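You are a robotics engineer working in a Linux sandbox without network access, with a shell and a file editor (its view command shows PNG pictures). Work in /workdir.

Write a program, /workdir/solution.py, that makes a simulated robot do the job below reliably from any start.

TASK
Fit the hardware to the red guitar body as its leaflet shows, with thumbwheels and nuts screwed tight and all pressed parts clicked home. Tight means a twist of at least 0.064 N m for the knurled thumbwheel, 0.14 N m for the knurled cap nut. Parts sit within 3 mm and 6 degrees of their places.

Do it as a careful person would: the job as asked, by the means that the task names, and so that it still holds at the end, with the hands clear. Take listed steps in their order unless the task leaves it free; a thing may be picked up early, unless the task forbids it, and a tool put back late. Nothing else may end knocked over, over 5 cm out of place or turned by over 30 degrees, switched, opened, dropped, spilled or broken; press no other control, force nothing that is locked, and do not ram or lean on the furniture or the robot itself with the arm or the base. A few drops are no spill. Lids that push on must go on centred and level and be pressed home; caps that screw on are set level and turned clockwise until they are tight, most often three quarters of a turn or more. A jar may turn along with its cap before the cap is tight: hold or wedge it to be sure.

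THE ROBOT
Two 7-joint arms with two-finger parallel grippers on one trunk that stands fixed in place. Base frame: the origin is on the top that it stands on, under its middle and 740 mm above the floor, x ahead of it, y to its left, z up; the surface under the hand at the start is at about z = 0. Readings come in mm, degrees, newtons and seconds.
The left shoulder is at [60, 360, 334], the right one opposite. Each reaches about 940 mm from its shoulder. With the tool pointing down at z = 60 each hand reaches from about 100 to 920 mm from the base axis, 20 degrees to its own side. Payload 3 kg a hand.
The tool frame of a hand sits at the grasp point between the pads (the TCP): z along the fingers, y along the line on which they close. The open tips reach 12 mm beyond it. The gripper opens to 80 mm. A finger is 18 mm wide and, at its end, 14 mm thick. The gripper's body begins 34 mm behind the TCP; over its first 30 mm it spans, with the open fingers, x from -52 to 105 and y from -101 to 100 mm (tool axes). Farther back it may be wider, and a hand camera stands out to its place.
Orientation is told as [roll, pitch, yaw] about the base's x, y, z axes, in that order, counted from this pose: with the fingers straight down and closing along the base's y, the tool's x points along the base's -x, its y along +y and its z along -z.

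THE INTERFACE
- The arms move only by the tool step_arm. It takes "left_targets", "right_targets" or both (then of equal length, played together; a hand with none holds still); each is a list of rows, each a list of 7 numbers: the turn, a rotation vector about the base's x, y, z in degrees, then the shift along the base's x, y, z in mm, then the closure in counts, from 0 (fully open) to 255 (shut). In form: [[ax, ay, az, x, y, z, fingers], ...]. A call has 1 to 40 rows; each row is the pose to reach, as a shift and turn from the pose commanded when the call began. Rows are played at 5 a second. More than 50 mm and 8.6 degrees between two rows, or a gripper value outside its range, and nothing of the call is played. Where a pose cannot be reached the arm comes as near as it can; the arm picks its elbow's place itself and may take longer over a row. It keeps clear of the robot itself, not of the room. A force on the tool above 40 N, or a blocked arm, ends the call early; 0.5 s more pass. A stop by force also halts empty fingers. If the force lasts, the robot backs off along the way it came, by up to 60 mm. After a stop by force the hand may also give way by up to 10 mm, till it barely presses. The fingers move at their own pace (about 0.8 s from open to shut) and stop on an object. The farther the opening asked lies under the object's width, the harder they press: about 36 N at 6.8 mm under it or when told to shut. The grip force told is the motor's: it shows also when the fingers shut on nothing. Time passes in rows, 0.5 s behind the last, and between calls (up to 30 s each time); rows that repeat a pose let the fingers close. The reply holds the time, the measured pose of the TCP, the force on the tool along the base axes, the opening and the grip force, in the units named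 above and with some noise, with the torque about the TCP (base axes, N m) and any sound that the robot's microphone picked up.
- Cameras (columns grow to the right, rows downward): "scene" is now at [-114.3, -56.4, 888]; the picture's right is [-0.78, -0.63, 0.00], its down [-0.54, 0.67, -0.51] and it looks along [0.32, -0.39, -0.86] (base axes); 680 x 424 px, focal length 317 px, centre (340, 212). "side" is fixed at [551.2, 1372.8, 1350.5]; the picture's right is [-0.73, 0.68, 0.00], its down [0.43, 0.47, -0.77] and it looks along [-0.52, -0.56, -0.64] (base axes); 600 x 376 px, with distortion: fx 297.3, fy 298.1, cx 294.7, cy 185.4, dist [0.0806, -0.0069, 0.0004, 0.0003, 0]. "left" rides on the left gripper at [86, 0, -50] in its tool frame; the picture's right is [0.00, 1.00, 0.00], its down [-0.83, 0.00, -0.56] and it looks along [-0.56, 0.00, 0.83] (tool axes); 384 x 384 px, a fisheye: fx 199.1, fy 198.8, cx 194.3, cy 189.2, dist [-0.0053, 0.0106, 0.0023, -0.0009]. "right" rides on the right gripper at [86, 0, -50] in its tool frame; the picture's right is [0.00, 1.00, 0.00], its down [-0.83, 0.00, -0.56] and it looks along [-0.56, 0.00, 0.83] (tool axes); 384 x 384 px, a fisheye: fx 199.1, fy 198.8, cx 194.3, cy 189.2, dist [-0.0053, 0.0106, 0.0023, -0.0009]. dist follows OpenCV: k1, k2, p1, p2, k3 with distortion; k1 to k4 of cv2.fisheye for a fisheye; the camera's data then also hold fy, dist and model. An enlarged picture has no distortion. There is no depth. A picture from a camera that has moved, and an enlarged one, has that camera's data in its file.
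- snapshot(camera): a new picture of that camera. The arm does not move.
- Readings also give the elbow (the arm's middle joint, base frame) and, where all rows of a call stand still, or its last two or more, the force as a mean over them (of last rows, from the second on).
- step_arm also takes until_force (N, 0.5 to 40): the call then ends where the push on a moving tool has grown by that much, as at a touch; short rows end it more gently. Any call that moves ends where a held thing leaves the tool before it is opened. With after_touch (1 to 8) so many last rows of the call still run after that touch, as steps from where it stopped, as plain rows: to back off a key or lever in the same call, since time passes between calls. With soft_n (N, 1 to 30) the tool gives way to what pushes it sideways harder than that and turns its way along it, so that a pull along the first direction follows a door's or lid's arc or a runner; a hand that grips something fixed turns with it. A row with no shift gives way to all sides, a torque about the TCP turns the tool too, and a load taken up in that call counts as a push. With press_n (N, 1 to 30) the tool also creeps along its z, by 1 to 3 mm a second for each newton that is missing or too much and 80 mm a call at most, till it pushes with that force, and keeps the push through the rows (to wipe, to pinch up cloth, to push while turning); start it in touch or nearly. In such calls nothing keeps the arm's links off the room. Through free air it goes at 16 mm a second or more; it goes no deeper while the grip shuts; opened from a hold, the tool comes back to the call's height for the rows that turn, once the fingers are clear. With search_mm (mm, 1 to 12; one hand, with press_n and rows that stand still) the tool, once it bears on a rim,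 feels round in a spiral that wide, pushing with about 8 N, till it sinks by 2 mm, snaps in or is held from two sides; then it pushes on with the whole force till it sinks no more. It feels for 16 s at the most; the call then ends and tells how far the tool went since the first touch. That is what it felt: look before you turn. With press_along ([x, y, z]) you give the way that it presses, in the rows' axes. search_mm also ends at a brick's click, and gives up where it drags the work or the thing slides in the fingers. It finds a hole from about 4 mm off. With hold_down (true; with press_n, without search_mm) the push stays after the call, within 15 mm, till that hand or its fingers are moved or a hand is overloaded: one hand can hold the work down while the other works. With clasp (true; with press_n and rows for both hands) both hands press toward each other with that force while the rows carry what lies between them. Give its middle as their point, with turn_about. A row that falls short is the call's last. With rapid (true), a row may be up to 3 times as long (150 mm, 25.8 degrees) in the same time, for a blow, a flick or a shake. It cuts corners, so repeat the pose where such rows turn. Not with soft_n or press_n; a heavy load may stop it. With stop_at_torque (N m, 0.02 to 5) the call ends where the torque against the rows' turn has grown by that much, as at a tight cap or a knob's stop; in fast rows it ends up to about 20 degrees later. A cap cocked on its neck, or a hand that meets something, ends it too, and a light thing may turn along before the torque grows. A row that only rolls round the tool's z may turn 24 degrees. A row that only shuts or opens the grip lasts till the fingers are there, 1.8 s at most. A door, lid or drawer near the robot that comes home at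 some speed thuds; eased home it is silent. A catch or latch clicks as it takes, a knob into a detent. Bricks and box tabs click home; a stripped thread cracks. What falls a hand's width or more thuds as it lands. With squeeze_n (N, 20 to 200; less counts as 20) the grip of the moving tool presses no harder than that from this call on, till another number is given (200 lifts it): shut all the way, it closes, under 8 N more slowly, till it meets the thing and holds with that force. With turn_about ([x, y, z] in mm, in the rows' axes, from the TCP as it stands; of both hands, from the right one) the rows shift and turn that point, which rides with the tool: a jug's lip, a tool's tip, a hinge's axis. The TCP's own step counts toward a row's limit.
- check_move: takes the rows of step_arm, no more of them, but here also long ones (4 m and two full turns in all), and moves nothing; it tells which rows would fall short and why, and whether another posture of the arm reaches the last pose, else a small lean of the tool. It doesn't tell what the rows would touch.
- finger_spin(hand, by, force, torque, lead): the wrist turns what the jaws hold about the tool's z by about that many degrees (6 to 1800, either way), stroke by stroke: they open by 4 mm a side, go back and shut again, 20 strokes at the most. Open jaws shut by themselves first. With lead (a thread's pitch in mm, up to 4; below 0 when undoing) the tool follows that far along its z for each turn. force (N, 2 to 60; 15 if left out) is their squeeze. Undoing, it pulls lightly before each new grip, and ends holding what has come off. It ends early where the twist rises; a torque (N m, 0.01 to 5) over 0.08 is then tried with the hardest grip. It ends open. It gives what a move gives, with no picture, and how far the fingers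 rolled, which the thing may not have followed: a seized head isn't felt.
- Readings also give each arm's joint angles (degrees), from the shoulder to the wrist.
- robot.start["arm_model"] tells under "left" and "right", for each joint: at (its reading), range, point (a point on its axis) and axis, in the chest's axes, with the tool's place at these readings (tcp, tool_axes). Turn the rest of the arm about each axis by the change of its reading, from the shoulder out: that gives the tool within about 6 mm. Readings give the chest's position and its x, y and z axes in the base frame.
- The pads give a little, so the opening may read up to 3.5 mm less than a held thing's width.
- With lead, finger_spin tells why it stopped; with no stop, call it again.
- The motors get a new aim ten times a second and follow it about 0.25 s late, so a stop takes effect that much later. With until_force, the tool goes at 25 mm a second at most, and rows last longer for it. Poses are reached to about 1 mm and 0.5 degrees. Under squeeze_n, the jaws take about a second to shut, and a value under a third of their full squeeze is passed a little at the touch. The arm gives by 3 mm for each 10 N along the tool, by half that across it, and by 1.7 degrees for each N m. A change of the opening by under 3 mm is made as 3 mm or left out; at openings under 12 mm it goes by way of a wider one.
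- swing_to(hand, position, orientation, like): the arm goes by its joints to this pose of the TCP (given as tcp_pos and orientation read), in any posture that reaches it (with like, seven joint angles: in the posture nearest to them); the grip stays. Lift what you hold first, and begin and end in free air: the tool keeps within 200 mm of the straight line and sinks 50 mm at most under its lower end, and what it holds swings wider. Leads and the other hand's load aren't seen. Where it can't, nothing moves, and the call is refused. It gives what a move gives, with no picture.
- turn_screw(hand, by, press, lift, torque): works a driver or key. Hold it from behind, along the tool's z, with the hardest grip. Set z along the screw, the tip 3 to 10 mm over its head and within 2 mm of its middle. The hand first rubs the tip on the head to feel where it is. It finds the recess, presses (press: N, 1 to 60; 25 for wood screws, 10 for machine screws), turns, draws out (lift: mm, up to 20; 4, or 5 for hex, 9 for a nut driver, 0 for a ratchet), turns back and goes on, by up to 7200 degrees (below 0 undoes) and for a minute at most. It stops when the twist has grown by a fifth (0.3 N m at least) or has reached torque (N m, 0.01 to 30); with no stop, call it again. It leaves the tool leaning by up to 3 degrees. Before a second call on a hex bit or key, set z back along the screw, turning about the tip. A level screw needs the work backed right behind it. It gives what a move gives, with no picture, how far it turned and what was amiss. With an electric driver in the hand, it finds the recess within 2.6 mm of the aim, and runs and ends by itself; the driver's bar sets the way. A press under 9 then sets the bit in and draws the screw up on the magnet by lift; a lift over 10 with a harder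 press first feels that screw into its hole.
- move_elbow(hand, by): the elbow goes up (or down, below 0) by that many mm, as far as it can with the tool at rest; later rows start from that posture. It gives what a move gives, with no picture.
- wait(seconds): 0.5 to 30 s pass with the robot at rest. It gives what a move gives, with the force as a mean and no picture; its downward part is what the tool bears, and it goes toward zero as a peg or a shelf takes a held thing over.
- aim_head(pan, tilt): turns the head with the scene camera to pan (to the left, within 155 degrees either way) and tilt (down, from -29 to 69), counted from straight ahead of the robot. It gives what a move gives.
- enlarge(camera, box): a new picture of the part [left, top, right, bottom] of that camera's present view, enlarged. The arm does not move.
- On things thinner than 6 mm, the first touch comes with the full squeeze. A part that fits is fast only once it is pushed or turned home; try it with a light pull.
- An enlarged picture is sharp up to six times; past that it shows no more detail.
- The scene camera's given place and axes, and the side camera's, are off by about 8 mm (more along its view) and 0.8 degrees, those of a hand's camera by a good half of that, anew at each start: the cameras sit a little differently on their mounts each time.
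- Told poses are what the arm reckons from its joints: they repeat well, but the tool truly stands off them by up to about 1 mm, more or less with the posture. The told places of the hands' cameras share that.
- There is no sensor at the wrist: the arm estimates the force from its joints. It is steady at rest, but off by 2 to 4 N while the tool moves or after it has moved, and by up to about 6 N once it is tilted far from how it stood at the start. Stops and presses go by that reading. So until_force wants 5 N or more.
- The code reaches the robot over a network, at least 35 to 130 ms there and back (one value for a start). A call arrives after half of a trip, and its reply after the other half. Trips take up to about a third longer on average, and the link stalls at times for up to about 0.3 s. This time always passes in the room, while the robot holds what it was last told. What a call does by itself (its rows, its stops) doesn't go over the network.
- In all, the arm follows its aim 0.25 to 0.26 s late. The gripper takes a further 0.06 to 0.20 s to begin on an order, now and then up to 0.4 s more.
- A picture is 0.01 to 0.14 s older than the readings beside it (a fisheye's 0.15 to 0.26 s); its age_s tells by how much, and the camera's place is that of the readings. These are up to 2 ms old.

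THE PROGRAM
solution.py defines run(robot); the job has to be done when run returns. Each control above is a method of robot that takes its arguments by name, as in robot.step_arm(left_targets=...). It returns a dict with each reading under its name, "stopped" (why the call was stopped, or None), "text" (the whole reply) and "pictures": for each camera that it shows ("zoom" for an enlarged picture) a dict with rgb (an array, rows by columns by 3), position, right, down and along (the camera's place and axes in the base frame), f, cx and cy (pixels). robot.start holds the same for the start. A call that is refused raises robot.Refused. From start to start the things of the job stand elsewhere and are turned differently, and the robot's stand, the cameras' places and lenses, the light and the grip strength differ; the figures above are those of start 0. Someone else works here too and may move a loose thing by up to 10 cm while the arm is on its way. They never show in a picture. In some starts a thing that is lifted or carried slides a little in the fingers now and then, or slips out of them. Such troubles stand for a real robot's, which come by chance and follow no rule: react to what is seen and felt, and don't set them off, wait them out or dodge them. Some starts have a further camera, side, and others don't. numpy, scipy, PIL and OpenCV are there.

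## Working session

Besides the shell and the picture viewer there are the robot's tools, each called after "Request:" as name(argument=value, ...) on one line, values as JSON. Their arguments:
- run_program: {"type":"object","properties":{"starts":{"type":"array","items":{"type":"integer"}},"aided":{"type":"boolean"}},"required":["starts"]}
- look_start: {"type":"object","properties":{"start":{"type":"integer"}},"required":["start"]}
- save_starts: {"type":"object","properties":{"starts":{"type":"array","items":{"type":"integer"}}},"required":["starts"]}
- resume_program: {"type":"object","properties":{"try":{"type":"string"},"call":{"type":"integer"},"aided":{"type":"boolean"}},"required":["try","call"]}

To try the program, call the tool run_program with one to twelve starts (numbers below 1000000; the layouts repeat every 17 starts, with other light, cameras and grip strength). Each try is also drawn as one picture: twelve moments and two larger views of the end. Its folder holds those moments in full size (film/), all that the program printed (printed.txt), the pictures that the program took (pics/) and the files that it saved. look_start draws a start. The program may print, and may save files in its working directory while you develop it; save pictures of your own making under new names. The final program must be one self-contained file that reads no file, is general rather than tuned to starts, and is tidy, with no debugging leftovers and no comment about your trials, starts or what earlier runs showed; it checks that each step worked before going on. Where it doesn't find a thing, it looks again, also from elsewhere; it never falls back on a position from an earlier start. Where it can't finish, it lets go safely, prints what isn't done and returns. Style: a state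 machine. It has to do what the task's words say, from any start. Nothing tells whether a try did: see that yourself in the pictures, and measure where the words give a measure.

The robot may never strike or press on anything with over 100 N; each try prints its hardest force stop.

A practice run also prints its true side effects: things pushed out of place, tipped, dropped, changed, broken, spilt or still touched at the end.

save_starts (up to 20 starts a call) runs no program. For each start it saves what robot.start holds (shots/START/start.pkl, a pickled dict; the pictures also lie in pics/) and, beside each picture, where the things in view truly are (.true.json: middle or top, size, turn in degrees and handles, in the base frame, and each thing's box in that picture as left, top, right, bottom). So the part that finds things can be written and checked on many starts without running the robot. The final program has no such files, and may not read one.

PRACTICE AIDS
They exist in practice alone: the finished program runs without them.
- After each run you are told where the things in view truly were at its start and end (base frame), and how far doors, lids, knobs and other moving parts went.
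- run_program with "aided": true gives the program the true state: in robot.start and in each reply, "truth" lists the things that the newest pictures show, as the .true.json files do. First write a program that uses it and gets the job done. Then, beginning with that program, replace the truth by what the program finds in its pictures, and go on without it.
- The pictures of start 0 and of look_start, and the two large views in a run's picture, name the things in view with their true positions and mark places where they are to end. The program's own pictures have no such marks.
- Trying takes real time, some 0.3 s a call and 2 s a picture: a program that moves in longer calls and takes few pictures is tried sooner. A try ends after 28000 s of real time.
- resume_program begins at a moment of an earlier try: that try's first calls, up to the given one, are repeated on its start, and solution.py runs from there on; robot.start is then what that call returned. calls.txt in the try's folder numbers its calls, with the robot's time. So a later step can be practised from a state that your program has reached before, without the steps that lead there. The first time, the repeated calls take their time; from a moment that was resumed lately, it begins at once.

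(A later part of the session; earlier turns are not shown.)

Request:
run_program(starts=[102,103,104,105,106,107,108,109,110,111,112,113])

```text
start 102: the program ran to its end; ended at 144 s after 112 calls; force stops 0; side effects: none; picture: runs/021_start102/film.png
truly, at the start (base frame, mm): gold pickup middle [143.0, -46.0, 10.0], turned 72.0 degrees; black pickup middle [213.0, -177.0, 10.0], turned 136.0 degrees; preamp battery middle [189.0, -374.0, 9.0], turned 98.0 degrees; guitar bridge middle [194.0, -528.0, 8.0], turned 47.0 degrees; gold tailpiece middle [151.0, -675.0, 7.0], turned 139.0 degrees; cream pickup ring middle [408.0, -82.0, 18.0], turned -81.0 degrees; cream pickup ring middle [421.0, -164.0, 18.0], turned -81.0 degrees; white pickguard middle [509.0, -106.0, 16.0], turned -81.0 degrees; four-pot control panel middle [287.0, -892.0, 15.0], turned 169.0 degrees; black control knob middle [226.0, -633.0, 9.0], turned -38.0 degrees; black control knob middle [291.0, -691.0, 9.0], turned 130.0 degrees; toggle switch middle [410.0, -766.0, 19.0], turned -3.0 degrees; gold output jack middle [233.0, -723.0, 13.0], turned 173.0 degrees; knurled thumbwheel middle [295.0, -751.0, 4.0], turned 135.0 degrees; knurled cap nut middle [422.0, -278.0, 8.0], turned -79.0 degrees; knurled cap nut middle [620.0, -131.0, 8.0], turned -64.0 degrees
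truly, at the end (base frame, mm): gold pickup middle [143.0, -46.0, 10.0], turned 72.0 degrees; black pickup middle [213.0, -177.0, 10.0], turned 136.0 degrees; preamp battery middle [189.0, -374.0, 9.0], turned 98.0 degrees; guitar bridge middle [194.0, -528.0, 8.0], turned 47.0 degrees; gold tailpiece middle [151.0, -675.0, 7.0], turned 139.0 degrees; cream pickup ring middle [408.0, -82.0, 18.0], turned -81.0 degrees; cream pickup ring middle [421.0, -164.0, 18.0], turned -81.0 degrees; white pickguard middle [509.0, -106.0, 16.0], turned -81.0 degrees; four-pot control panel middle [287.0, -892.0, 15.0], turned 169.0 degrees; black control knob middle [226.0, -633.0, 9.0], turned -38.0 degrees; toggle switch middle [410.0, -766.0, 19.0], turned -3.0 degrees; knurled cap nut middle [422.0, -278.0, 8.0], turned -79.0 degrees; knurled cap nut middle [620.0, -131.0, 8.0], turned -64.0 degrees; long gold pole piece middle [223.0, 34.0, 17.0], turned -90.0 degrees; long gold pole piece middle [223.0, 76.0, 17.0], turned -90.0 degrees; short silver pole piece middle [263.0, 34.0, 16.0], turned -90.0 degrees
done 0/20, setbacks 0, 144 s, real 335, cpu 40

start 103: the program ran to its end; ended at 138 s after 110 calls; force stops 0; side effects: none; picture: runs/021_start103/film.png
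truly, at the start (base frame, mm): gold pickup middle [273.0, -34.0, 10.0], turned 69.0 degrees; black pickup middle [673.0, -174.0, 10.0], turned -65.0 degrees; preamp battery middle [281.0, -281.0, 9.0], turned 80.0 degrees; guitar bridge middle [184.0, -698.0, 8.0], turned 25.0 degrees; gold tailpiece middle [159.0, -587.0, 7.0], turned -161.0 degrees; cream pickup ring middle [396.0, -162.0, 18.0], turned -90.0 degrees; cream pickup ring middle [396.0, -246.0, 18.0], turned -90.0 degrees; white pickguard middle [492.0, -202.0, 16.0], turned -90.0 degrees; four-pot control panel middle [205.0, -794.0, 15.0], turned -179.0 degrees; black control knob middle [588.0, -792.0, 9.0], turned 40.0 degrees; black control knob middle [586.0, -746.0, 9.0], turned -173.0 degrees; black control knob middle [295.0, -696.0, 9.0], turned 13.0 degrees; black control knob middle [457.0, -881.0, 9.0], turned -78.0 degrees; toggle switch middle [384.0, -730.0, 26.0], turned 162.0 degrees; orange switch cap middle [473.0, -816.0, 31.0], turned -97.0 degrees; knurled thumbwheel middle [390.0, -723.0, 4.0], turned -103.0 degrees
truly, at the end (base frame, mm): gold pickup middle [273.0, -34.0, 10.0], turned 69.0 degrees; black pickup middle [673.0, -174.0, 10.0], turned -65.0 degrees; preamp battery middle [281.0, -281.0, 9.0], turned 80.0 degrees; guitar bridge middle [184.0, -698.0, 8.0], turned 25.0 degrees; gold tailpiece middle [159.0, -587.0, 7.0], turned -161.0 degrees; cream pickup ring middle [396.0, -162.0, 18.0], turned -90.0 degrees; cream pickup ring middle [396.0, -246.0, 18.0], turned -90.0 degrees; white pickguard middle [492.0, -202.0, 16.0], turned -90.0 degrees; four-pot control panel middle [205.0, -794.0, 15.0], turned -179.0 degrees; toggle switch middle [384.0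, -730.0, 26.0], turned 162.0 degrees; orange switch cap middle [473.0, -816.0, 31.0], turned -97.0 degrees; knurled cap nut middle [383.0, -39.0, 8.0], turned 90.0 degrees; knurled cap nut middle [372.0, -85.0, 8.0], turned 151.0 degrees; long gold pole piece middle [223.0, 34.0, 17.0], turned -90.0 degrees; long gold pole piece middle [223.0, 76.0, 17.0], turned -90.0 degrees; short silver pole piece middle [263.0, 34.0, 16.0], turned -90.0 degrees
done 0/20, setbacks 0, 138 s, real 336, cpu 40

start 104: the program ran to its end; ended at 137 s after 104 calls; force stops 0; side effects: none; picture: runs/021_start104/film.png
truly, at the start (base frame, mm): gold pickup middle [203.0, 67.0, 10.0], turned 9.0 degrees; black pickup middle [144.0, -94.0, 10.0], turned 173.0 degrees; preamp battery middle [132.0, 50.0, 9.0], turned -137.0 degrees; guitar bridge middle [116.0, -474.0, 8.0], turned 150.0 degrees; gold tailpiece middle [304.0, -390.0, 7.0], turned 97.0 degrees; cream pickup ring middle [386.0, 212.0, 18.0], turned -88.0 degrees; cream pickup ring middle [389.0, 128.0, 18.0], turned -88.0 degrees; white pickguard middle [484.0, 176.0, 16.0], turned -88.0 degrees; four-pot control panel middle [321.0, -540.0, 15.0], turned -178.0 degrees; black control knob middle [222.0, -303.0, 9.0], turned 152.0 degrees; black control knob middle [565.0, -516.0, 9.0], turned -4.0 degrees; black control knob middle [505.0, -306.0, 9.0], turned 44.0 degrees; black control knob middle [556.0, -463.0, 9.0], turned 38.0 degrees; toggle switch middle [115.0, -248.0, 19.0], turned -108.0 degrees; orange switch cap middle [492.0, -489.0, 31.0], turned -77.0 degrees; gold output jack middle [256.0, -444.0, 13.0], turned -15.0 degrees
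truly, at the end (base frame, mm): gold pickup middle [203.0, 67.0, 10.0], turned 9.0 degrees; black pickup middle [144.0, -94.0, 10.0], turned 173.0 degrees; preamp battery middle [132.0, 50.0, 9.0], turned -137.0 degrees; guitar bridge middle [116.0, -474.0, 8.0], turned 150.0 degrees; gold tailpiece middle [304.0, -390.0, 7.0], turned 97.0 degrees; cream pickup ring middle [386.0, 212.0, 18.0], turned -88.0 degrees; cream pickup ring middle [389.0, 128.0, 18.0], turned -88.0 degrees; white pickguard middle [484.0, 176.0, 16.0], turned -88.0 degrees; four-pot control panel middle [321.0, -540.0, 15.0], turned -178.0 degrees; black control knob middle [222.0, -303.0, 9.0], turned 152.0 degrees; black control knob middle [565.0, -516.0, 9.0], turned -4.0 degrees; black control knob middle [505.0, -306.0, 9.0], turned 44.0 degrees; black control knob middle [556.0, -463.0, 9.0], turned 38.0 degrees; toggle switch middle [115.0, -248.0, 19.0], turned -108.0 degrees; orange switch cap middle [492.0, -489.0, 31.0], turned -77.0 degrees; gold output jack middle [256.0, -444.0, 13.0], turned -15.0 degrees
done 0/20, setbacks 0, 137 s, real 342, cpu 42

start 105: the program ran to its end; ended at 137 s after 107 calls; force stops 0; side effects: none; picture: runs/021_start105/film.png
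truly, at the start (base frame, mm): gold pickup middle [246.0, 20.0, 10.0], turned -166.0 degrees; black pickup middle [201.0, -203.0, 10.0], turned -35.0 degrees; preamp battery middle [184.0, -397.0, 9.0], turned -84.0 degrees; guitar bridge middle [266.0, -704.0, 8.0], turned -83.0 degrees; gold tailpiece middle [156.0, -602.0, 7.0], turned -12.0 degrees; cream pickup ring middle [363.0, 16.0, 18.0], turned -77.0 degrees; cream pickup ring middle [382.0, -66.0, 18.0], turned -77.0 degrees; white pickguard middle [466.0, -2.0, 16.0], turned -77.0 degrees; four-pot control panel middle [320.0, -760.0, 15.0], turned 0.0 degrees; black control knob middle [549.0, -700.0, 9.0], turned -26.0 degrees; black control knob middle [626.0, -763.0, 9.0], turned -6.0 degrees; black control knob middle [592.0, -664.0, 9.0], turned 174.0 degrees; black control knob middle [343.0, -806.0, 9.0], turned 12.0 degrees; toggle switch middle [532.0, -632.0, 19.0], turned 19.0 degrees; gold output jack middle [361.0, -605.0, 13.0], turned 59.0 degrees; knurled thumbwheel middle [408.0, -629.0, 4.0], turned -126.0 degrees
truly, at the end (base frame, mm): gold pickup middle [246.0, 20.0, 10.0], turned -166.0 degrees; black pickup middle [201.0, -203.0, 10.0], turned -35.0 degrees; preamp battery middle [184.0, -397.0, 9.0], turned -84.0 degrees; guitar bridge middle [266.0, -704.0, 8.0], turned -83.0 degrees; gold tailpiece middle [156.0, -602.0, 7.0], turned -12.0 degrees; cream pickup ring middle [363.0, 16.0, 18.0], turned -77.0 degrees; cream pickup ring middle [382.0, -66.0, 18.0], turned -77.0 degrees; white pickguard middle [466.0, -2.0, 16.0], turned -77.0 degrees; four-pot control panel middle [320.0, -760.0, 15.0], turned 0.0 degrees; black control knob middle [549.0, -700.0, 9.0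], turned -26.0 degrees; toggle switch middle [532.0, -632.0, 19.0], turned 19.0 degrees; knurled cap nut middle [437.0, -179.0, 8.0], turned 83.0 degrees; knurled cap nut middle [572.0, 1.0, 8.0], turned 77.0 degrees; short silver pole piece middle [303.0, 134.0, 16.0], turned -90.0 degrees; pole piece holder middle [283.0, 155.0, 6.0], turned -90.0 degrees; short silver pole piece middle [303.0, 176.0, 16.0], turned -90.0 degrees
done 0/20, setbacks 0, 137 s, real 350, cpu 41

start 106: the program ran to its end; ended at 121 s after 94 calls; force stops 0; side effects: none; picture: runs/021_start106/film.png
truly, at the start (base frame, mm): gold pickup middle [45.0, -220.0, 10.0], turned -35.0 degrees; black pickup middle [147.0, -233.0, 10.0], turned -7.0 degrees; preamp battery middle [312.0, 6.0, 9.0], turned 164.0 degrees; guitar bridge middle [367.0, -692.0, 8.0], turned 179.0 degrees; gold tailpiece middle [216.0, -760.0, 7.0], turned -99.0 degrees; cream pickup ring middle [343.0, -102.0, 18.0], turned -75.0 degrees; cream pickup ring middle [366.0, -183.0, 18.0], turned -75.0 degrees; white pickguard middle [446.0, -115.0, 16.0], turned -75.0 degrees; four-pot control panel middle [192.0, -823.0, 15.0], turned 180.0 degrees; black control knob middle [454.0, -406.0, 9.0], turned 51.0 degrees; black control knob middle [363.0, -829.0, 9.0], turned -87.0 degrees; black control knob middle [492.0, -721.0, 9.0], turned -35.0 degrees; black control knob middle [323.0, -707.0, 9.0], turned -7.0 degrees; toggle switch middle [108.0, -518.0, 19.0], turned 127.0 degrees; gold output jack middle [224.0, -663.0, 13.0], turned -100.0 degrees; knurled thumbwheel middle [65.0, -589.0, 4.0], turned -127.0 degrees
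truly, at the end (base frame, mm): gold pickup middle [45.0, -220.0, 10.0], turned -35.0 degrees; black pickup middle [147.0, -233.0, 10.0], turned -7.0 degrees; preamp battery middle [312.0, 6.0, 9.0], turned 164.0 degrees; guitar bridge middle [367.0, -692.0, 8.0], turned 179.0 degrees; gold tailpiece middle [216.0, -760.0, 7.0], turned -99.0 degrees; cream pickup ring middle [343.0, -102.0, 18.0], turned -75.0 degrees; cream pickup ring middle [366.0, -183.0, 18.0], turned -75.0 degrees; white pickguard middle [446.0, -115.0, 16.0], turned -75.0 degrees; four-pot control panel middle [192.0, -823.0, 15.0], turned 180.0 degrees; black control knob middle [454.0, -406.0, 9.0], turned 51.0 degrees; black control knob middle [363.0, -829.0, 9.0], turned -87.0 degrees; black control knob middle [492.0, -721.0, 9.0], turned -35.0 degrees; black control knob middle [323.0, -707.0, 9.0], turned -7.0 degrees; toggle switch middle [108.0, -518.0, 19.0], turned 127.0 degrees; orange switch cap middle [423.0, -754.0, 31.0], turned -97.0 degrees; gold output jack middle [224.0, -663.0, 13.0], turned -100.0 degrees
done 0/20, setbacks 0, 121 s, real 314, cpu 40

start 107: the program ran to its end; ended at 141 s after 109 calls; force stops 0; side effects: none; picture: runs/021_start107/film.png
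truly, at the start (base frame, mm): gold pickup middle [153.0, 92.0, 10.0], turned -156.0 degrees; black pickup middle [403.0, 199.0, 10.0], turned -14.0 degrees; preamp battery middle [177.0, -64.0, 9.0], turned 112.0 degrees; guitar bridge middle [213.0, -434.0, 8.0], turned 180.0 degrees; gold tailpiece middle [186.0, -603.0, 7.0], turned 102.0 degrees; cream pickup ring middle [345.0, 48.0, 18.0], turned -99.0 degrees; cream pickup ring middle [332.0, -35.0, 18.0], turned -99.0 degrees; white pickguard middle [434.0, -7.0, 16.0], turned -99.0 degrees; four-pot control panel middle [298.0, -666.0, 15.0], turned 5.0 degrees; black control knob middle [505.0, -578.0, 9.0], turned 64.0 degrees; black control knob middle [255.0, -477.0, 9.0], turned -66.0 degrees; black control knob middle [346.0, -564.0, 9.0], turned -165.0 degrees; black control knob middle [313.0, -519.0, 9.0], turned -145.0 degrees; toggle switch middle [599.0, -600.0, 19.0], turned -151.0 degrees; gold output jack middle [537.0, -682.0, 13.0], turned -108.0 degrees; knurled thumbwheel middle [521.0, -536.0, 4.0], turned 100.0 degrees
truly, at the end (base frame, mm): gold pickup middle [153.0, 92.0, 10.0], turned -156.0 degrees; black pickup middle [403.0, 199.0, 10.0], turned -14.0 degrees; preamp battery middle [177.0, -64.0, 9.0], turned 112.0 degrees; guitar bridge middle [213.0, -434.0, 8.0], turned 180.0 degrees; gold tailpiece middle [186.0, -603.0, 7.0], turned 102.0 degrees; cream pickup ring middle [345.0, 48.0, 18.0], turned -99.0 degrees; cream pickup ring middle [332.0, -35.0, 18.0], turned -99.0 degrees; white pickguard middle [434.0, -7.0, 16.0], turned -99.0 degrees; four-pot control panel middle [298.0, -666.0, 15.0], turned 5.0 degrees; black control knob middle [505.0, -578.0,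 9.0], turned 64.0 degrees; black control knob middle [255.0, -477.0, 9.0], turned -66.0 degrees; black control knob middle [346.0, -564.0, 9.0], turned -165.0 degrees; gold output jack middle [537.0, -682.0, 13.0], turned -108.0 degrees; knurled thumbwheel middle [521.0, -536.0, 4.0], turned 100.0 degrees; knurled cap nut middle [555.0, -16.0, 8.0], turned -98.0 degrees; knurled thumbwheel middle [210.0, -317.0, 4.0], turned -90.0 degrees
done 0/20, setbacks 0, 140 s, real 348, cpu 40

start 108: the program ran to its end; ended at 142 s after 112 calls; force stops 0; side effects: none; picture: runs/021_start108/film.png
truly, at the start (base frame, mm): gold pickup middle [160.0, -240.0, 10.0], turned 12.0 degrees; black pickup middle [106.0, -115.0, 10.0], turned -39.0 degrees; preamp battery middle [180.0, 88.0, 9.0], turned -23.0 degrees; guitar bridge middle [237.0, -523.0, 8.0], turned 146.0 degrees; gold tailpiece middle [670.0, -636.0, 7.0], turned -20.0 degrees; cream pickup ring middle [435.0, 95.0, 18.0], turned -80.0 degrees; cream pickup ring middle [449.0, 12.0, 18.0], turned -80.0 degrees; white pickguard middle [536.0, 72.0, 16.0], turned -80.0 degrees; four-pot control panel middle [80.0, -591.0, 15.0], turned 171.0 degrees; black control knob middle [511.0, -666.0, 9.0], turned 134.0 degrees; black control knob middle [442.0, -501.0, 9.0], turned -86.0 degrees; black control knob middle [656.0, -528.0, 9.0], turned 133.0 degrees; black control knob middle [403.0, -581.0, 9.0], turned -104.0 degrees; toggle switch middle [315.0, -593.0, 19.0], turned 61.0 degrees; orange switch cap middle [457.0, -655.0, 31.0], turned -90.0 degrees; gold output jack middle [306.0, -682.0, 13.0], turned 164.0 degrees
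truly, at the end (base frame, mm): gold pickup middle [160.0, -240.0, 10.0], turned 12.0 degrees; black pickup middle [106.0, -115.0, 10.0], turned -39.0 degrees; preamp battery middle [180.0, 88.0, 9.0], turned -23.0 degrees; guitar bridge middle [237.0, -523.0, 8.0], turned 146.0 degrees; gold tailpiece middle [670.0, -636.0, 7.0], turned -20.0 degrees; cream pickup ring middle [435.0, 95.0, 18.0], turned -80.0 degrees; cream pickup ring middle [449.0, 12.0, 18.0], turned -80.0 degrees; white pickguard middle [536.0, 72.0, 16.0], turned -80.0 degrees; four-pot control panel middle [80.0, -591.0, 15.0], turned 171.0 degrees; black control knob middle [511.0, -666.0, 9.0], turned 134.0 degrees; black control knob middle [403.0, -581.0, 9.0], turned -104.0 degrees; toggle switch middle [315.0, -593.0, 19.0], turned 61.0 degrees; orange switch cap middle [457.0, -655.0, 31.0], turned -90.0 degrees; gold output jack middle [306.0, -682.0, 13.0], turned 164.0 degrees; knurled thumbwheel middle [370.0, -523.0, 4.0], turned -133.0 degrees; knurled cap nut middle [503.0, -262.0, 8.0], turned -96.0 degrees
done 0/20, setbacks 0, 142 s, real 351, cpu 42

start 109: the program ran to its end; ended at 146 s after 107 calls; force stops 0; side effects: none; picture: runs/021_start109/film.png
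truly, at the start (base frame, mm): gold pickup middle [192.0, 50.0, 10.0], turned -114.0 degrees; black pickup middle [166.0, -208.0, 10.0], turned -50.0 degrees; preamp battery middle [306.0, -136.0, 9.0], turned 23.0 degrees; guitar bridge middle [197.0, -422.0, 8.0], turned -22.0 degrees; gold tailpiece middle [126.0, -620.0, 7.0], turned -163.0 degrees; cream pickup ring middle [446.0, 28.0, 18.0], turned -110.0 degrees; cream pickup ring middle [417.0, -51.0, 18.0], turned -110.0 degrees; white pickguard middle [523.0, -42.0, 16.0], turned -110.0 degrees; four-pot control panel middle [315.0, -748.0, 15.0], turned 3.0 degrees; black control knob middle [327.0, -582.0, 9.0], turned -94.0 degrees; black control knob middle [575.0, -690.0, 9.0], turned -67.0 degrees; black control knob middle [613.0, -736.0, 9.0], turned -123.0 degrees; toggle switch middle [678.0, -762.0, 19.0], turned 127.0 degrees; orange switch cap middle [465.0, -738.0, 31.0], turned -87.0 degrees; gold output jack middle [367.0, -644.0, 13.0], turned -80.0 degrees; knurled thumbwheel middle [184.0, -776.0, 4.0], turned -46.0 degrees
truly, at the end (base frame, mm): gold pickup middle [192.0, 50.0, 10.0], turned -114.0 degrees; black pickup middle [166.0, -208.0, 10.0], turned -50.0 degrees; preamp battery middle [306.0, -136.0, 9.0], turned 23.0 degrees; guitar bridge middle [197.0, -422.0, 8.0], turned -22.0 degrees; gold tailpiece middle [126.0, -620.0, 7.0], turned -163.0 degrees; cream pickup ring middle [446.0, 28.0, 18.0], turned -110.0 degrees; cream pickup ring middle [417.0, -51.0, 18.0], turned -110.0 degrees; white pickguard middle [523.0, -42.0, 16.0], turned -110.0 degrees; four-pot control panel middle [315.0, -748.0, 15.0], turned 3.0 degrees; black control knob middle [575.0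, -690.0, 9.0], turned -67.0 degrees; black control knob middle [613.0, -736.0, 9.0], turned -123.0 degrees; gold output jack middle [367.0, -644.0, 13.0], turned -80.0 degrees; knurled cap nut middle [635.0, 2.0, 8.0], turned 4.0 degrees; knurled cap nut middle [509.0, -165.0, 8.0], turned 38.0 degrees; short silver pole piece middle [263.0, 134.0, 16.0], turned -90.0 degrees; short silver pole piece middle [303.0, 134.0, 16.0], turned -90.0 degrees
done 0/20, setbacks 0, 146 s, real 337, cpu 41

start 110: the program ran to its end; ended at 142 s after 110 calls; force stops 0; side effects: none; picture: runs/021_start110/film.png
truly, at the start (base frame, mm): gold pickup middle [233.0, 151.0, 10.0], turned 17.0 degrees; black pickup middle [143.0, 86.0, 10.0], turned -49.0 degrees; preamp battery middle [183.0, -48.0, 9.0], turned 81.0 degrees; guitar bridge middle [360.0, -530.0, 8.0], turned -175.0 degrees; gold tailpiece middle [194.0, -227.0, 7.0], turned -123.0 degrees; cream pickup ring middle [401.0, 97.0, 18.0], turned -121.0 degrees; cream pickup ring middle [357.0, 25.0, 18.0], turned -121.0 degrees; white pickguard middle [462.0, 13.0, 16.0], turned -121.0 degrees; four-pot control panel middle [203.0, -631.0, 15.0], turned 52.0 degrees; black control knob middle [142.0, -458.0, 9.0], turned -11.0 degrees; black control knob middle [504.0, -477.0, 9.0], turned -42.0 degrees; black control knob middle [242.0, -471.0, 9.0], turned -40.0 degrees; black control knob middle [674.0, -535.0, 9.0], turned -49.0 degrees; toggle switch middle [524.0, -266.0, 19.0], turned 132.0 degrees; orange switch cap middle [422.0, -608.0, 31.0], turned -90.0 degrees; gold output jack middle [661.0, -666.0, 13.0], turned -95.0 degrees
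truly, at the end (base frame, mm): gold pickup middle [233.0, 151.0, 10.0], turned 17.0 degrees; black pickup middle [143.0, 86.0, 10.0], turned -49.0 degrees; preamp battery middle [183.0, -48.0, 9.0], turned 81.0 degrees; guitar bridge middle [360.0, -530.0, 8.0], turned -175.0 degrees; gold tailpiece middle [194.0, -227.0, 7.0], turned -123.0 degrees; cream pickup ring middle [401.0, 97.0, 18.0], turned -121.0 degrees; cream pickup ring middle [357.0, 25.0, 18.0], turned -121.0 degrees; white pickguard middle [462.0, 13.0, 16.0], turned -121.0 degrees; four-pot control panel middle [203.0, -631.0, 15.0], turned 52.0 degrees; black control knob middle [504.0, -477.0, 9.0], turned -42.0 degrees; black control knob middle [242.0, -471.0, 9.0], turned -40.0 degrees; toggle switch middle [524.0, -266.0, 19.0], turned 132.0 degrees; knurled cap nut middle [582.0, 43.0, 8.0], turned -86.0 degrees; knurled thumbwheel middle [477.0, -560.0, 4.0], turned -40.0 degrees; knurled cap nut middle [631.0, 52.0, 8.0], turned 163.0 degrees; pole piece holder middle [283.0, 255.0, 6.0], turned -90.0 degrees
done 0/20, setbacks 0, 142 s, real 336, cpu 41

start 111: the program ran to its end; ended at 144 s after 107 calls; force stops 0; side effects: none; picture: runs/021_start111/film.png
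truly, at the start (base frame, mm): gold pickup middle [188.0, 61.0, 10.0], turned -107.0 degrees; black pickup middle [98.0, -106.0, 10.0], turned -132.0 degrees; preamp battery middle [611.0, -16.0, 9.0], turned -142.0 degrees; guitar bridge middle [279.0, -632.0, 8.0], turned -95.0 degrees; gold tailpiece middle [285.0, -690.0, 7.0], turned -90.0 degrees; cream pickup ring middle [385.0, -8.0, 18.0], turned -90.0 degrees; cream pickup ring middle [385.0, -92.0, 18.0], turned -90.0 degrees; white pickguard middle [481.0, -48.0, 16.0], turned -90.0 degrees; four-pot control panel middle [283.0, -762.0, 15.0], turned 22.0 degrees; black control knob middle [147.0, -542.0, 9.0], turned 2.0 degrees; black control knob middle [581.0, -643.0, 9.0], turned 132.0 degrees; black control knob middle [541.0, -637.0, 9.0], turned -91.0 degrees; black control knob middle [511.0, -587.0, 9.0], turned 18.0 degrees; toggle switch middle [197.0, -584.0, 19.0], turned -97.0 degrees; orange switch cap middle [420.0, -751.0, 31.0], turned -83.0 degrees; gold output jack middle [507.0, -751.0, 13.0], turned 160.0 degrees
truly, at the end (base frame, mm): gold pickup middle [188.0, 61.0, 10.0], turned -107.0 degrees; black pickup middle [98.0, -106.0, 10.0], turned -132.0 degrees; preamp battery middle [611.0, -16.0, 9.0], turned -142.0 degrees; cream pickup ring middle [385.0, -8.0, 18.0], turned -90.0 degrees; cream pickup ring middle [385.0, -92.0, 18.0], turned -90.0 degrees; white pickguard middle [481.0, -48.0, 16.0], turned -90.0 degrees; four-pot control panel middle [283.0, -762.0, 15.0], turned 22.0 degrees; black control knob middle [147.0, -542.0, 9.0], turned 2.0 degrees; black control knob middle [541.0, -637.0, 9.0], turned -91.0 degrees; black control knob middle [511.0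, -587.0, 9.0], turned 18.0 degrees; toggle switch middle [197.0, -584.0, 19.0], turned -97.0 degrees; knurled thumbwheel middle [231.0, -310.0, 4.0], turned 169.0 degrees; knurled cap nut middle [507.0, -183.0, 8.0], turned -154.0 degrees; knurled cap nut middle [288.0, -200.0, 8.0], turned -125.0 degrees; pole piece holder middle [283.0, 155.0, 6.0], turned -90.0 degrees; long gold pole piece middle [343.0, 134.0, 17.0], turned -90.0 degrees
done 0/20, setbacks 0, 144 s, real 351, cpu 41

start 112: the program ran to its end; ended at 153 s after 110 calls; force stops 0; side effects: none; picture: runs/021_start112/film.png
truly, at the start (base frame, mm): gold pickup middle [112.0, 189.0, 10.0], turned 87.0 degrees; black pickup middle [153.0, 22.0, 10.0], turned -112.0 degrees; preamp battery middle [425.0, -86.0, 9.0], turned -102.0 degrees; guitar bridge middle [189.0, -396.0, 8.0], turned 27.0 degrees; gold tailpiece middle [210.0, -244.0, 7.0], turned 51.0 degrees; cream pickup ring middle [380.0, 129.0, 18.0], turned -109.0 degrees; cream pickup ring middle [353.0, 49.0, 18.0], turned -109.0 degrees; white pickguard middle [458.0, 61.0, 16.0], turned -109.0 degrees; four-pot control panel middle [238.0, -659.0, 15.0], turned 1.0 degrees; black control knob middle [579.0, -536.0, 9.0], turned -90.0 degrees; black control knob middle [250.0, -474.0, 9.0], turned -105.0 degrees; black control knob middle [514.0, -461.0, 9.0], turned -99.0 degrees; black control knob middle [191.0, -607.0, 9.0], turned 40.0 degrees; toggle switch middle [525.0, -594.0, 19.0], turned 11.0 degrees; gold output jack middle [367.0, -589.0, 13.0], turned -81.0 degrees; knurled thumbwheel middle [122.0, -551.0, 4.0], turned 64.0 degrees
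truly, at the end (base frame, mm): gold pickup middle [112.0, 189.0, 10.0], turned 87.0 degrees; black pickup middle [153.0, 22.0, 10.0], turned -112.0 degrees; preamp battery middle [425.0, -86.0, 9.0], turned -102.0 degrees; guitar bridge middle [189.0, -396.0, 8.0], turned 27.0 degrees; gold tailpiece middle [210.0, -244.0, 7.0], turned 51.0 degrees; cream pickup ring middle [380.0, 129.0, 18.0], turned -109.0 degrees; cream pickup ring middle [353.0, 49.0, 18.0], turned -109.0 degrees; white pickguard middle [458.0, 61.0, 16.0], turned -109.0 degrees; four-pot control panel middle [238.0, -659.0, 15.0], turned 1.0 degrees; toggle switch middle [525.0, -594.0, 19.0], turned 11.0 degrees; gold output jack middle [367.0, -589.0, 13.0], turned -81.0 degrees; knurled cap nut middle [268.0, -23.0, 8.0], turned -52.0 degrees; knurled thumbwheel middle [494.0, -705.0, 4.0], turned -28.0 degrees; knurled cap nut middle [578.0, 160.0, 8.0], turned 25.0 degrees; short silver pole piece middle [303.0, 234.0, 16.0], turned -90.0 degrees; pole piece holder middle [283.0, 255.0, 6.0], turned -90.0 degrees
done 0/20, setbacks 0, 153 s, real 365, cpu 41

start 113: the program ran to its end; ended at 133 s after 108 calls; force stops 0; side effects: none; picture: runs/021_start113/film.png
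truly, at the start (base frame, mm): gold pickup middle [417.0, 357.0, 10.0], turned 179.0 degrees; black pickup middle [159.0, 250.0, 10.0], turned -73.0 degrees; preamp battery middle [217.0, -4.0, 9.0], turned -106.0 degrees; guitar bridge middle [187.0, -94.0, 8.0], turned -89.0 degrees; gold tailpiece middle [100.0, -187.0, 7.0], turned 46.0 degrees; cream pickup ring middle [334.0, 241.0, 18.0], turned -92.0 degrees; cream pickup ring middle [331.0, 157.0, 18.0], turned -92.0 degrees; white pickguard middle [428.0, 198.0, 16.0], turned -92.0 degrees; four-pot control panel middle [312.0, -403.0, 15.0], turned 171.0 degrees; black control knob middle [526.0, -262.0, 9.0], turned 43.0 degrees; black control knob middle [514.0, -52.0, 9.0], turned -101.0 degrees; black control knob middle [230.0, -483.0, 9.0], turned -132.0 degrees; black control knob middle [410.0, -313.0, 9.0], turned -47.0 degrees; toggle switch middle [320.0, -328.0, 19.0], turned 20.0 degrees; orange switch cap middle [483.0, -467.0, 31.0], turned -83.0 degrees; gold output jack middle [568.0, -399.0, 13.0], turned 58.0 degrees
truly, at the end (base frame, mm): gold pickup middle [417.0, 357.0, 10.0], turned 179.0 degrees; black pickup middle [159.0, 250.0, 10.0], turned -73.0 degrees; preamp battery middle [217.0, -4.0, 9.0], turned -106.0 degrees; guitar bridge middle [187.0, -94.0, 8.0], turned -89.0 degrees; gold tailpiece middle [100.0, -187.0, 7.0], turned 46.0 degrees; cream pickup ring middle [334.0, 241.0, 18.0], turned -92.0 degrees; cream pickup ring middle [331.0, 157.0, 18.0], turned -92.0 degrees; white pickguard middle [428.0, 198.0, 16.0], turned -92.0 degrees; four-pot control panel middle [312.0, -403.0, 15.0], turned 171.0 degrees; black control knob middle [526.0, -262.0, 9.0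], turned 43.0 degrees; black control knob middle [514.0, -52.0, 9.0], turned -101.0 degrees; black control knob middle [410.0, -313.0, 9.0], turned -47.0 degrees; toggle switch middle [320.0, -328.0, 19.0], turned 20.0 degrees; orange switch cap middle [483.0, -467.0, 31.0], turned -83.0 degrees; gold output jack middle [568.0, -399.0, 13.0], turned 58.0 degrees; knurled thumbwheel middle [206.0, -253.0, 4.0], turned 66.0 degrees
done 0/20, setbacks 0, 133 s, real 334, cpu 42
```

Request:
run_program(starts=[114,115,116,117,118])

```text
start 114: the program ran to its end; ended at 129 s after 108 calls; force stops 0; side effects: none; picture: runs/022_start114/film.png
truly, at the start (base frame, mm): gold pickup middle [177.0, 110.0, 10.0], turned 75.0 degrees; black pickup middle [174.0, -62.0, 10.0], turned 64.0 degrees; preamp battery middle [66.0, 230.0, 9.0], turned -46.0 degrees; guitar bridge middle [146.0, -237.0, 8.0], turned -53.0 degrees; gold tailpiece middle [566.0, -405.0, 7.0], turned -77.0 degrees; cream pickup ring middle [362.0, 333.0, 18.0], turned -105.0 degrees; cream pickup ring middle [340.0, 252.0, 18.0], turned -105.0 degrees; white pickguard middle [444.0, 269.0, 16.0], turned -105.0 degrees; four-pot control panel middle [337.0, -489.0, 15.0], turned 0.0 degrees; black control knob middle [517.0, 62.0, 9.0], turned -172.0 degrees; black control knob middle [328.0, -282.0, 9.0], turned 144.0 degrees; black control knob middle [582.0, -324.0, 9.0], turned -53.0 degrees; black control knob middle [547.0, -472.0, 9.0], turned 43.0 degrees; toggle switch middle [207.0, -337.0, 19.0], turned 114.0 degrees; orange switch cap middle [422.0, -422.0, 31.0], turned -93.0 degrees; gold output jack middle [493.0, -317.0, 13.0], turned -120.0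 degrees
truly, at the end (base frame, mm): gold pickup middle [177.0, 110.0, 10.0], turned 75.0 degrees; black pickup middle [174.0, -62.0, 10.0], turned 64.0 degrees; preamp battery middle [66.0, 230.0, 9.0], turned -46.0 degrees; guitar bridge middle [146.0, -237.0, 8.0], turned -53.0 degrees; gold tailpiece middle [566.0, -405.0, 7.0], turned -77.0 degrees; cream pickup ring middle [362.0, 333.0, 18.0], turned -105.0 degrees; cream pickup ring middle [340.0, 252.0, 18.0], turned -105.0 degrees; white pickguard middle [444.0, 269.0, 16.0], turned -105.0 degrees; four-pot control panel middle [337.0, -489.0, 15.0], turned 0.0 degrees; black control knob middle [517.0, 62.0, 9.0], turned -172.0 degrees; black control knob middle [547.0, -472.0, 9.0], turned 43.0 degrees; toggle switch middle [207.0, -337.0, 19.0], turned 114.0 degrees; orange switch cap middle [422.0, -422.0, 31.0], turned -93.0 degrees; gold output jack middle [493.0, -317.0, 13.0], turned -120.0 degrees; knurled thumbwheel middle [287.0, -405.0, 4.0], turned 16.0 degrees; knurled cap nut middle [505.0, 135.0, 8.0], turned -9.0 degrees
done 0/20, setbacks 0, 129 s, real 198, cpu 38

start 115: the program ran to its end; ended at 149 s after 111 calls; force stops 0; side effects: none; picture: runs/022_start115/film.png
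truly, at the start (base frame, mm): gold pickup middle [266.0, -86.0, 10.0], turned 67.0 degrees; black pickup middle [226.0, -176.0, 10.0], turned -2.0 degrees; preamp battery middle [344.0, -276.0, 9.0], turned -51.0 degrees; guitar bridge middle [142.0, -544.0, 8.0], turned -34.0 degrees; gold tailpiece middle [197.0, -780.0, 7.0], turned -101.0 degrees; cream pickup ring middle [466.0, -86.0, 18.0], turned -83.0 degrees; cream pickup ring middle [477.0, -169.0, 18.0], turned -83.0 degrees; white pickguard middle [566.0, -114.0, 16.0], turned -83.0 degrees; four-pot control panel middle [215.0, -874.0, 15.0], turned 176.0 degrees; black control knob middle [301.0, -708.0, 9.0], turned -147.0 degrees; black control knob middle [562.0, -825.0, 9.0], turned -117.0 degrees; toggle switch middle [361.0, -723.0, 19.0], turned 101.0 degrees; knurled thumbwheel middle [76.0, -685.0, 4.0], turned 123.0 degrees; knurled cap nut middle [433.0, -289.0, 8.0], turned -135.0 degrees; knurled thumbwheel middle [211.0, -454.0, 4.0], turned 126.0 degrees; knurled cap nut middle [374.0, -52.0, 8.0], turned -148.0 degrees
truly, at the end (base frame, mm): gold pickup middle [266.0, -86.0, 10.0], turned 67.0 degrees; black pickup middle [226.0, -176.0, 10.0], turned -2.0 degrees; preamp battery middle [344.0, -276.0, 9.0], turned -51.0 degrees; guitar bridge middle [142.0, -544.0, 8.0], turned -34.0 degrees; gold tailpiece middle [197.0, -780.0, 7.0], turned -101.0 degrees; cream pickup ring middle [466.0, -86.0, 18.0], turned -83.0 degrees; cream pickup ring middle [477.0, -169.0, 18.0], turned -83.0 degrees; white pickguard middle [566.0, -114.0, 16.0], turned -83.0 degrees; four-pot control panel middle [215.0, -874.0, 15.0], turned 176.0 degrees; black control knob middle [562.0,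 -825.0, 9.0], turned -117.0 degrees; toggle switch middle [361.0, -723.0, 19.0], turned 101.0 degrees; knurled thumbwheel middle [76.0, -685.0, 4.0], turned 123.0 degrees; knurled cap nut middle [433.0, -289.0, 8.0], turned -135.0 degrees; knurled thumbwheel middle [211.0, -454.0, 4.0], turned 126.0 degrees; knurled cap nut middle [374.0, -52.0, 8.0], turned -148.0 degrees; short silver pole piece middle [263.0, 34.0, 16.0], turned -90.0 degrees
done 0/20, setbacks 0, 149 s, real 203, cpu 38

start 116: the program ran to its end; ended at 139 s after 109 calls; force stops 0; side effects: none; picture: runs/022_start116/film.png
truly, at the start (base frame, mm): gold pickup middle [165.0, -236.0, 10.0], turned -48.0 degrees; black pickup middle [191.0, -56.0, 10.0], turned 169.0 degrees; preamp battery middle [254.0, -17.0, 9.0], turned 95.0 degrees; guitar bridge middle [158.0, -463.0, 8.0], turned -23.0 degrees; gold tailpiece middle [117.0, -577.0, 7.0], turned 156.0 degrees; cream pickup ring middle [407.0, -16.0, 18.0], turned -97.0 degrees; cream pickup ring middle [397.0, -100.0, 18.0], turned -97.0 degrees; white pickguard middle [497.0, -67.0, 16.0], turned -97.0 degrees; four-pot control panel middle [229.0, -766.0, 15.0], turned 163.0 degrees; black control knob middle [522.0, -382.0, 9.0], turned 37.0 degrees; black control knob middle [284.0, -605.0, 9.0], turned -29.0 degrees; black control knob middle [214.0, -679.0, 9.0], turned 126.0 degrees; toggle switch middle [438.0, -783.0, 19.0], turned -113.0 degrees; gold output jack middle [469.0, -644.0, 13.0], turned -167.0 degrees; knurled thumbwheel middle [212.0, -572.0, 4.0], turned -37.0 degrees; knurled cap nut middle [312.0, 15.0, 8.0], turned 38.0 degrees
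truly, at the end (base frame, mm): gold pickup middle [165.0, -236.0, 10.0], turned -48.0 degrees; black pickup middle [191.0, -56.0, 10.0], turned 169.0 degrees; preamp battery middle [254.0, -17.0, 9.0], turned 95.0 degrees; guitar bridge middle [158.0, -463.0, 8.0], turned -23.0 degrees; gold tailpiece middle [117.0, -577.0, 7.0], turned 156.0 degrees; cream pickup ring middle [407.0, -16.0, 18.0], turned -97.0 degrees; cream pickup ring middle [397.0, -100.0, 18.0], turned -97.0 degrees; white pickguard middle [497.0, -67.0, 16.0], turned -97.0 degrees; four-pot control panel middle [229.0, -766.0, 15.0], turned 163.0 degrees; black control knob middle [522.0, -382.0, 9.0], turned 37.0 degrees; gold output jack middle [469.0, -644.0, 13.0], turned -167.0 degrees; knurled thumbwheel middle [212.0, -572.0, 4.0], turned -37.0 degrees; knurled cap nut middle [312.0, 15.0, 8.0], turned 38.0 degrees; knurled cap nut middle [309.0, -163.0, 8.0], turned -175.0 degrees; short silver pole piece middle [263.0, 134.0, 16.0], turned -90.0 degrees; short silver pole piece middle [263.0, 176.0, 16.0], turned -90.0 degrees
done 0/20, setbacks 0, 139 s, real 211, cpu 38

start 117: the program ran to its end; ended at 144 s after 107 calls; force stops 0; side effects: none; picture: runs/022_start117/film.png
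truly, at the start (base frame, mm): gold pickup middle [221.0, 4.0, 10.0], turned -28.0 degrees; black pickup middle [165.0, -194.0, 10.0], turned -134.0 degrees; preamp battery middle [194.0, -324.0, 9.0], turned 125.0 degrees; guitar bridge middle [555.0, -659.0, 8.0], turned 0.0 degrees; gold tailpiece middle [61.0, -586.0, 7.0], turned -81.0 degrees; cream pickup ring middle [387.0, 1.0, 18.0], turned -72.0 degrees; cream pickup ring middle [412.0, -79.0, 18.0], turned -72.0 degrees; white pickguard middle [490.0, -8.0, 16.0], turned -72.0 degrees; four-pot control panel middle [320.0, -760.0, 15.0], turned 0.0 degrees; black control knob middle [665.0, -804.0, 9.0], turned -87.0 degrees; black control knob middle [270.0, -570.0, 9.0], turned -73.0 degrees; black control knob middle [502.0, -563.0, 9.0], turned -22.0 degrees; black control knob middle [627.0, -686.0, 9.0], turned 48.0 degrees; toggle switch middle [370.0, -644.0, 19.0], turned -22.0 degrees; orange switch cap middle [457.0, -755.0, 31.0], turned -90.0 degrees; gold output jack middle [694.0, -738.0, 13.0], turned -94.0 degrees
truly, at the end (base frame, mm): gold pickup middle [221.0, 4.0, 10.0], turned -28.0 degrees; black pickup middle [165.0, -194.0, 10.0], turned -134.0 degrees; preamp battery middle [194.0, -324.0, 9.0], turned 125.0 degrees; guitar bridge middle [555.0, -659.0, 8.0], turned 0.0 degrees; gold tailpiece middle [61.0, -586.0, 7.0], turned -81.0 degrees; cream pickup ring middle [387.0, 1.0, 18.0], turned -72.0 degrees; cream pickup ring middle [412.0, -79.0, 18.0], turned -72.0 degrees; white pickguard middle [490.0, -8.0, 16.0], turned -72.0 degrees; knurled cap nut middle [504.0, -177.0, 8.0], turned -144.0 degrees; knurled cap nut middle [588.0, -66.0, 8.0], turned 147.0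 degrees; short silver pole piece middle [303.0, 134.0, 16.0], turned -90.0 degrees; pole piece holder middle [283.0, 155.0, 6.0], turned -90.0 degrees; short silver pole piece middle [303.0, 176.0, 16.0], turned -90.0 degrees; long gold pole piece middle [343.0, 134.0, 17.0], turned -90.0 degrees; long gold pole piece middle [343.0, 176.0, 17.0], turned -90.0 degrees; bass tuner middle [280.0, 645.0, 25.0], turned -90.0 degrees
done 0/20, setbacks 0, 144 s, real 214, cpu 38

start 118: the program ran to its end; ended at 144 s after 112 calls; force stops 0; side effects: none; picture: runs/022_start118/film.png
truly, at the start (base frame, mm): gold pickup middle [126.0, -90.0, 10.0], turned -89.0 degrees; black pickup middle [209.0, -410.0, 10.0], turned 169.0 degrees; preamp battery middle [231.0, -263.0, 9.0], turned 40.0 degrees; guitar bridge middle [126.0, -589.0, 8.0], turned -69.0 degrees; gold tailpiece middle [156.0, -778.0, 7.0], turned 51.0 degrees; cream pickup ring middle [385.0, -108.0, 18.0], turned -90.0 degrees; cream pickup ring middle [385.0, -192.0, 18.0], turned -90.0 degrees; white pickguard middle [481.0, -148.0, 16.0], turned -90.0 degrees; four-pot control panel middle [320.0, -860.0, 15.0], turned 0.0 degrees; black control knob middle [565.0, -814.0, 9.0], turned -150.0 degrees; black control knob middle [355.0, -740.0, 9.0], turned -60.0 degrees; toggle switch middle [221.0, -693.0, 19.0], turned -133.0 degrees; orange switch cap middle [508.0, -782.0, 31.0], turned -87.0 degrees; gold output jack middle [262.0, -808.0, 13.0], turned -151.0 degrees; knurled thumbwheel middle [316.0, -915.0, 4.0], turned 164.0 degrees; knurled cap nut middle [552.0, -109.0, 8.0], turned 179.0 degrees
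truly, at the end (base frame, mm): gold pickup middle [126.0, -90.0, 10.0], turned -89.0 degrees; black pickup middle [209.0, -410.0, 10.0], turned 169.0 degrees; preamp battery middle [231.0, -263.0, 9.0], turned 40.0 degrees; guitar bridge middle [126.0, -589.0, 8.0], turned -69.0 degrees; gold tailpiece middle [156.0, -778.0, 7.0], turned 51.0 degrees; cream pickup ring middle [385.0, -108.0, 18.0], turned -90.0 degrees; cream pickup ring middle [385.0, -192.0, 18.0], turned -90.0 degrees; white pickguard middle [481.0, -148.0, 16.0], turned -90.0 degrees; four-pot control panel middle [320.0, -860.0, 15.0], turned 0.0 degrees; black control knob middle [565.0, -814.0, 9.0], turned -150.0 degrees; toggle switch middle [221.0, -693.0, 19.0], turned -133.0 degrees; orange switch cap middle [508.0, -782.0, 31.0], turned -87.0 degrees; knurled cap nut middle [552.0, -109.0, 8.0], turned 179.0 degrees; knurled cap nut middle [582.0, -185.0, 8.0], turned 131.0 degrees; long gold pole piece middle [223.0, 34.0, 17.0], turned -90.0 degrees; long gold pole piece middle [223.0, 76.0, 17.0], turned -90.0 degrees
done 0/20, setbacks 0, 144 s, real 214, cpu 38
```

```bash
cd /workdir; cat runs/021_start102/log.txt | cut -c1-600; for d in runs/02[12]_start*; do echo $d $(grep stock $d/log.txt | tr ' ' '\n' | grep -c '(') $(grep -c REFUSED $d/tap.txt) $(grep stock $d/log.txt | tr ' ' '\n' | tail -4); done
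```

```text
  [0 0s cpu0] START 
  [4 8s cpu0] FIND_GUITAR 
  [30 46s cpu2] SURVEY 
   stock: pickg(509,-106,15)1.15 thumb(591,-739,1)1.14 ring(407,-82,15)1.13 tailp(151,-674,3)1.13 ring(420,-164,15)1.12 thumb(294,-750,2)1.10 jack(233,-723,2)0.99 picku(213,-177,2)0.98 nut(619,-131,-1)0.97 panel(286,-891,2)0.88 nut(422,-278,-1)0.83 knob(225,-632,3)0.77 switc(410,-766,1)0.77 knob(625,-857,1)0.76 batte(187,-374,1)0.74 knob(516,-829,0)0.68 cap(466,-819,22)0.66 bridg(193,-527,1)0.62 knob(290,-694,-2)0.45
runs/021_start102 19 0 knob(516,-829,0)0.68 cap(466,-819,22)0.66 bridg(193,-527,1)0.62 knob(290,-694,-2)0.45
runs/021_start103 19 0 knob(457,-882,0)0.77 bridg(185,-698,1)0.76 thumb(-29,-294,0)0.46 knob(294,-699,0)0.41
runs/021_start104 19 0 knob(557,-463,-2)0.75 cap(493,-489,22)0.71 bridg(116,-473,0)0.69 knob(509,-309,-2)0.54
runs/021_start105 20 0 knob(625,-765,0)0.71 cap(471,-776,23)0.71 bridg(265,-705,1)0.63 knob(339,-806,-1)0.46
runs/021_start106 20 0 bridg(367,-692,1)0.66 knob(363,-828,0)0.64 cap(424,-753,22)0.63 knob(456,-406,0)0.60
runs/021_start107 20 0 cap(449,-626,22)0.74 knob(312,-518,-1)0.74 knob(346,-563,1)0.74 bridg(213,-432,0)0.68
runs/021_start108 19 0 knob(402,-580,2)0.75 cap(457,-656,20)0.73 bridg(237,-523,2)0.68 knob(443,-502,-1)0.59
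runs/021_start109 19 0 knob(613,-735,0)0.69 bridg(197,-422,2)0.66 knob(327,-584,-2)0.59 knob(464,-577,-3)0.52
runs/021_start110 20 0 knob(674,-535,1)0.72 bridg(360,-530,0)0.68 cap(422,-608,22)0.65 picku(234,152,-2)0.57
runs/021_start111 20 0 knob(540,-637,0)0.78 cap(419,-752,20)0.75 bridg(278,-631,1)0.73 knob(514,-591,-3)0.57
runs/021_start112 20 0 knob(579,-534,0)0.72 bridg(189,-396,2)0.71 knob(191,-603,3)0.61 knob(516,-463,0)0.55
runs/021_start113 19 0 cap(483,-465,22)0.80 knob(410,-311,0)0.76 bridg(187,-92,0)0.74 knob(516,-50,-5)0.55
runs/022_start114 19 0 knob(581,-322,0)0.74 cap(421,-421,22)0.74 knob(518,63,-2)0.56 knob(328,-283,-3)0.55
runs/022_start115 20 0 cap(481,-872,22)0.66 knob(561,-824,-2)0.64 knob(613,-731,-3)0.61 knob(299,-711,-2)0.48
runs/022_start116 20 0 cap(370,-754,21)0.66 knob(284,-608,-3)0.50 knob(525,-385,-1)0.49 knob(663,-782,-2)0.42
runs/022_start117 20 0 knob(269,-570,0)0.74 bridg(554,-659,1)0.69 cap(456,-755,22)0.65 knob(504,-565,-3)0.53
runs/022_start118 20 0 bridg(125,-589,1)0.70 cap(508,-782,22)0.67 knob(564,-813,-2)0.63 knob(401,-688,0)0.50
```

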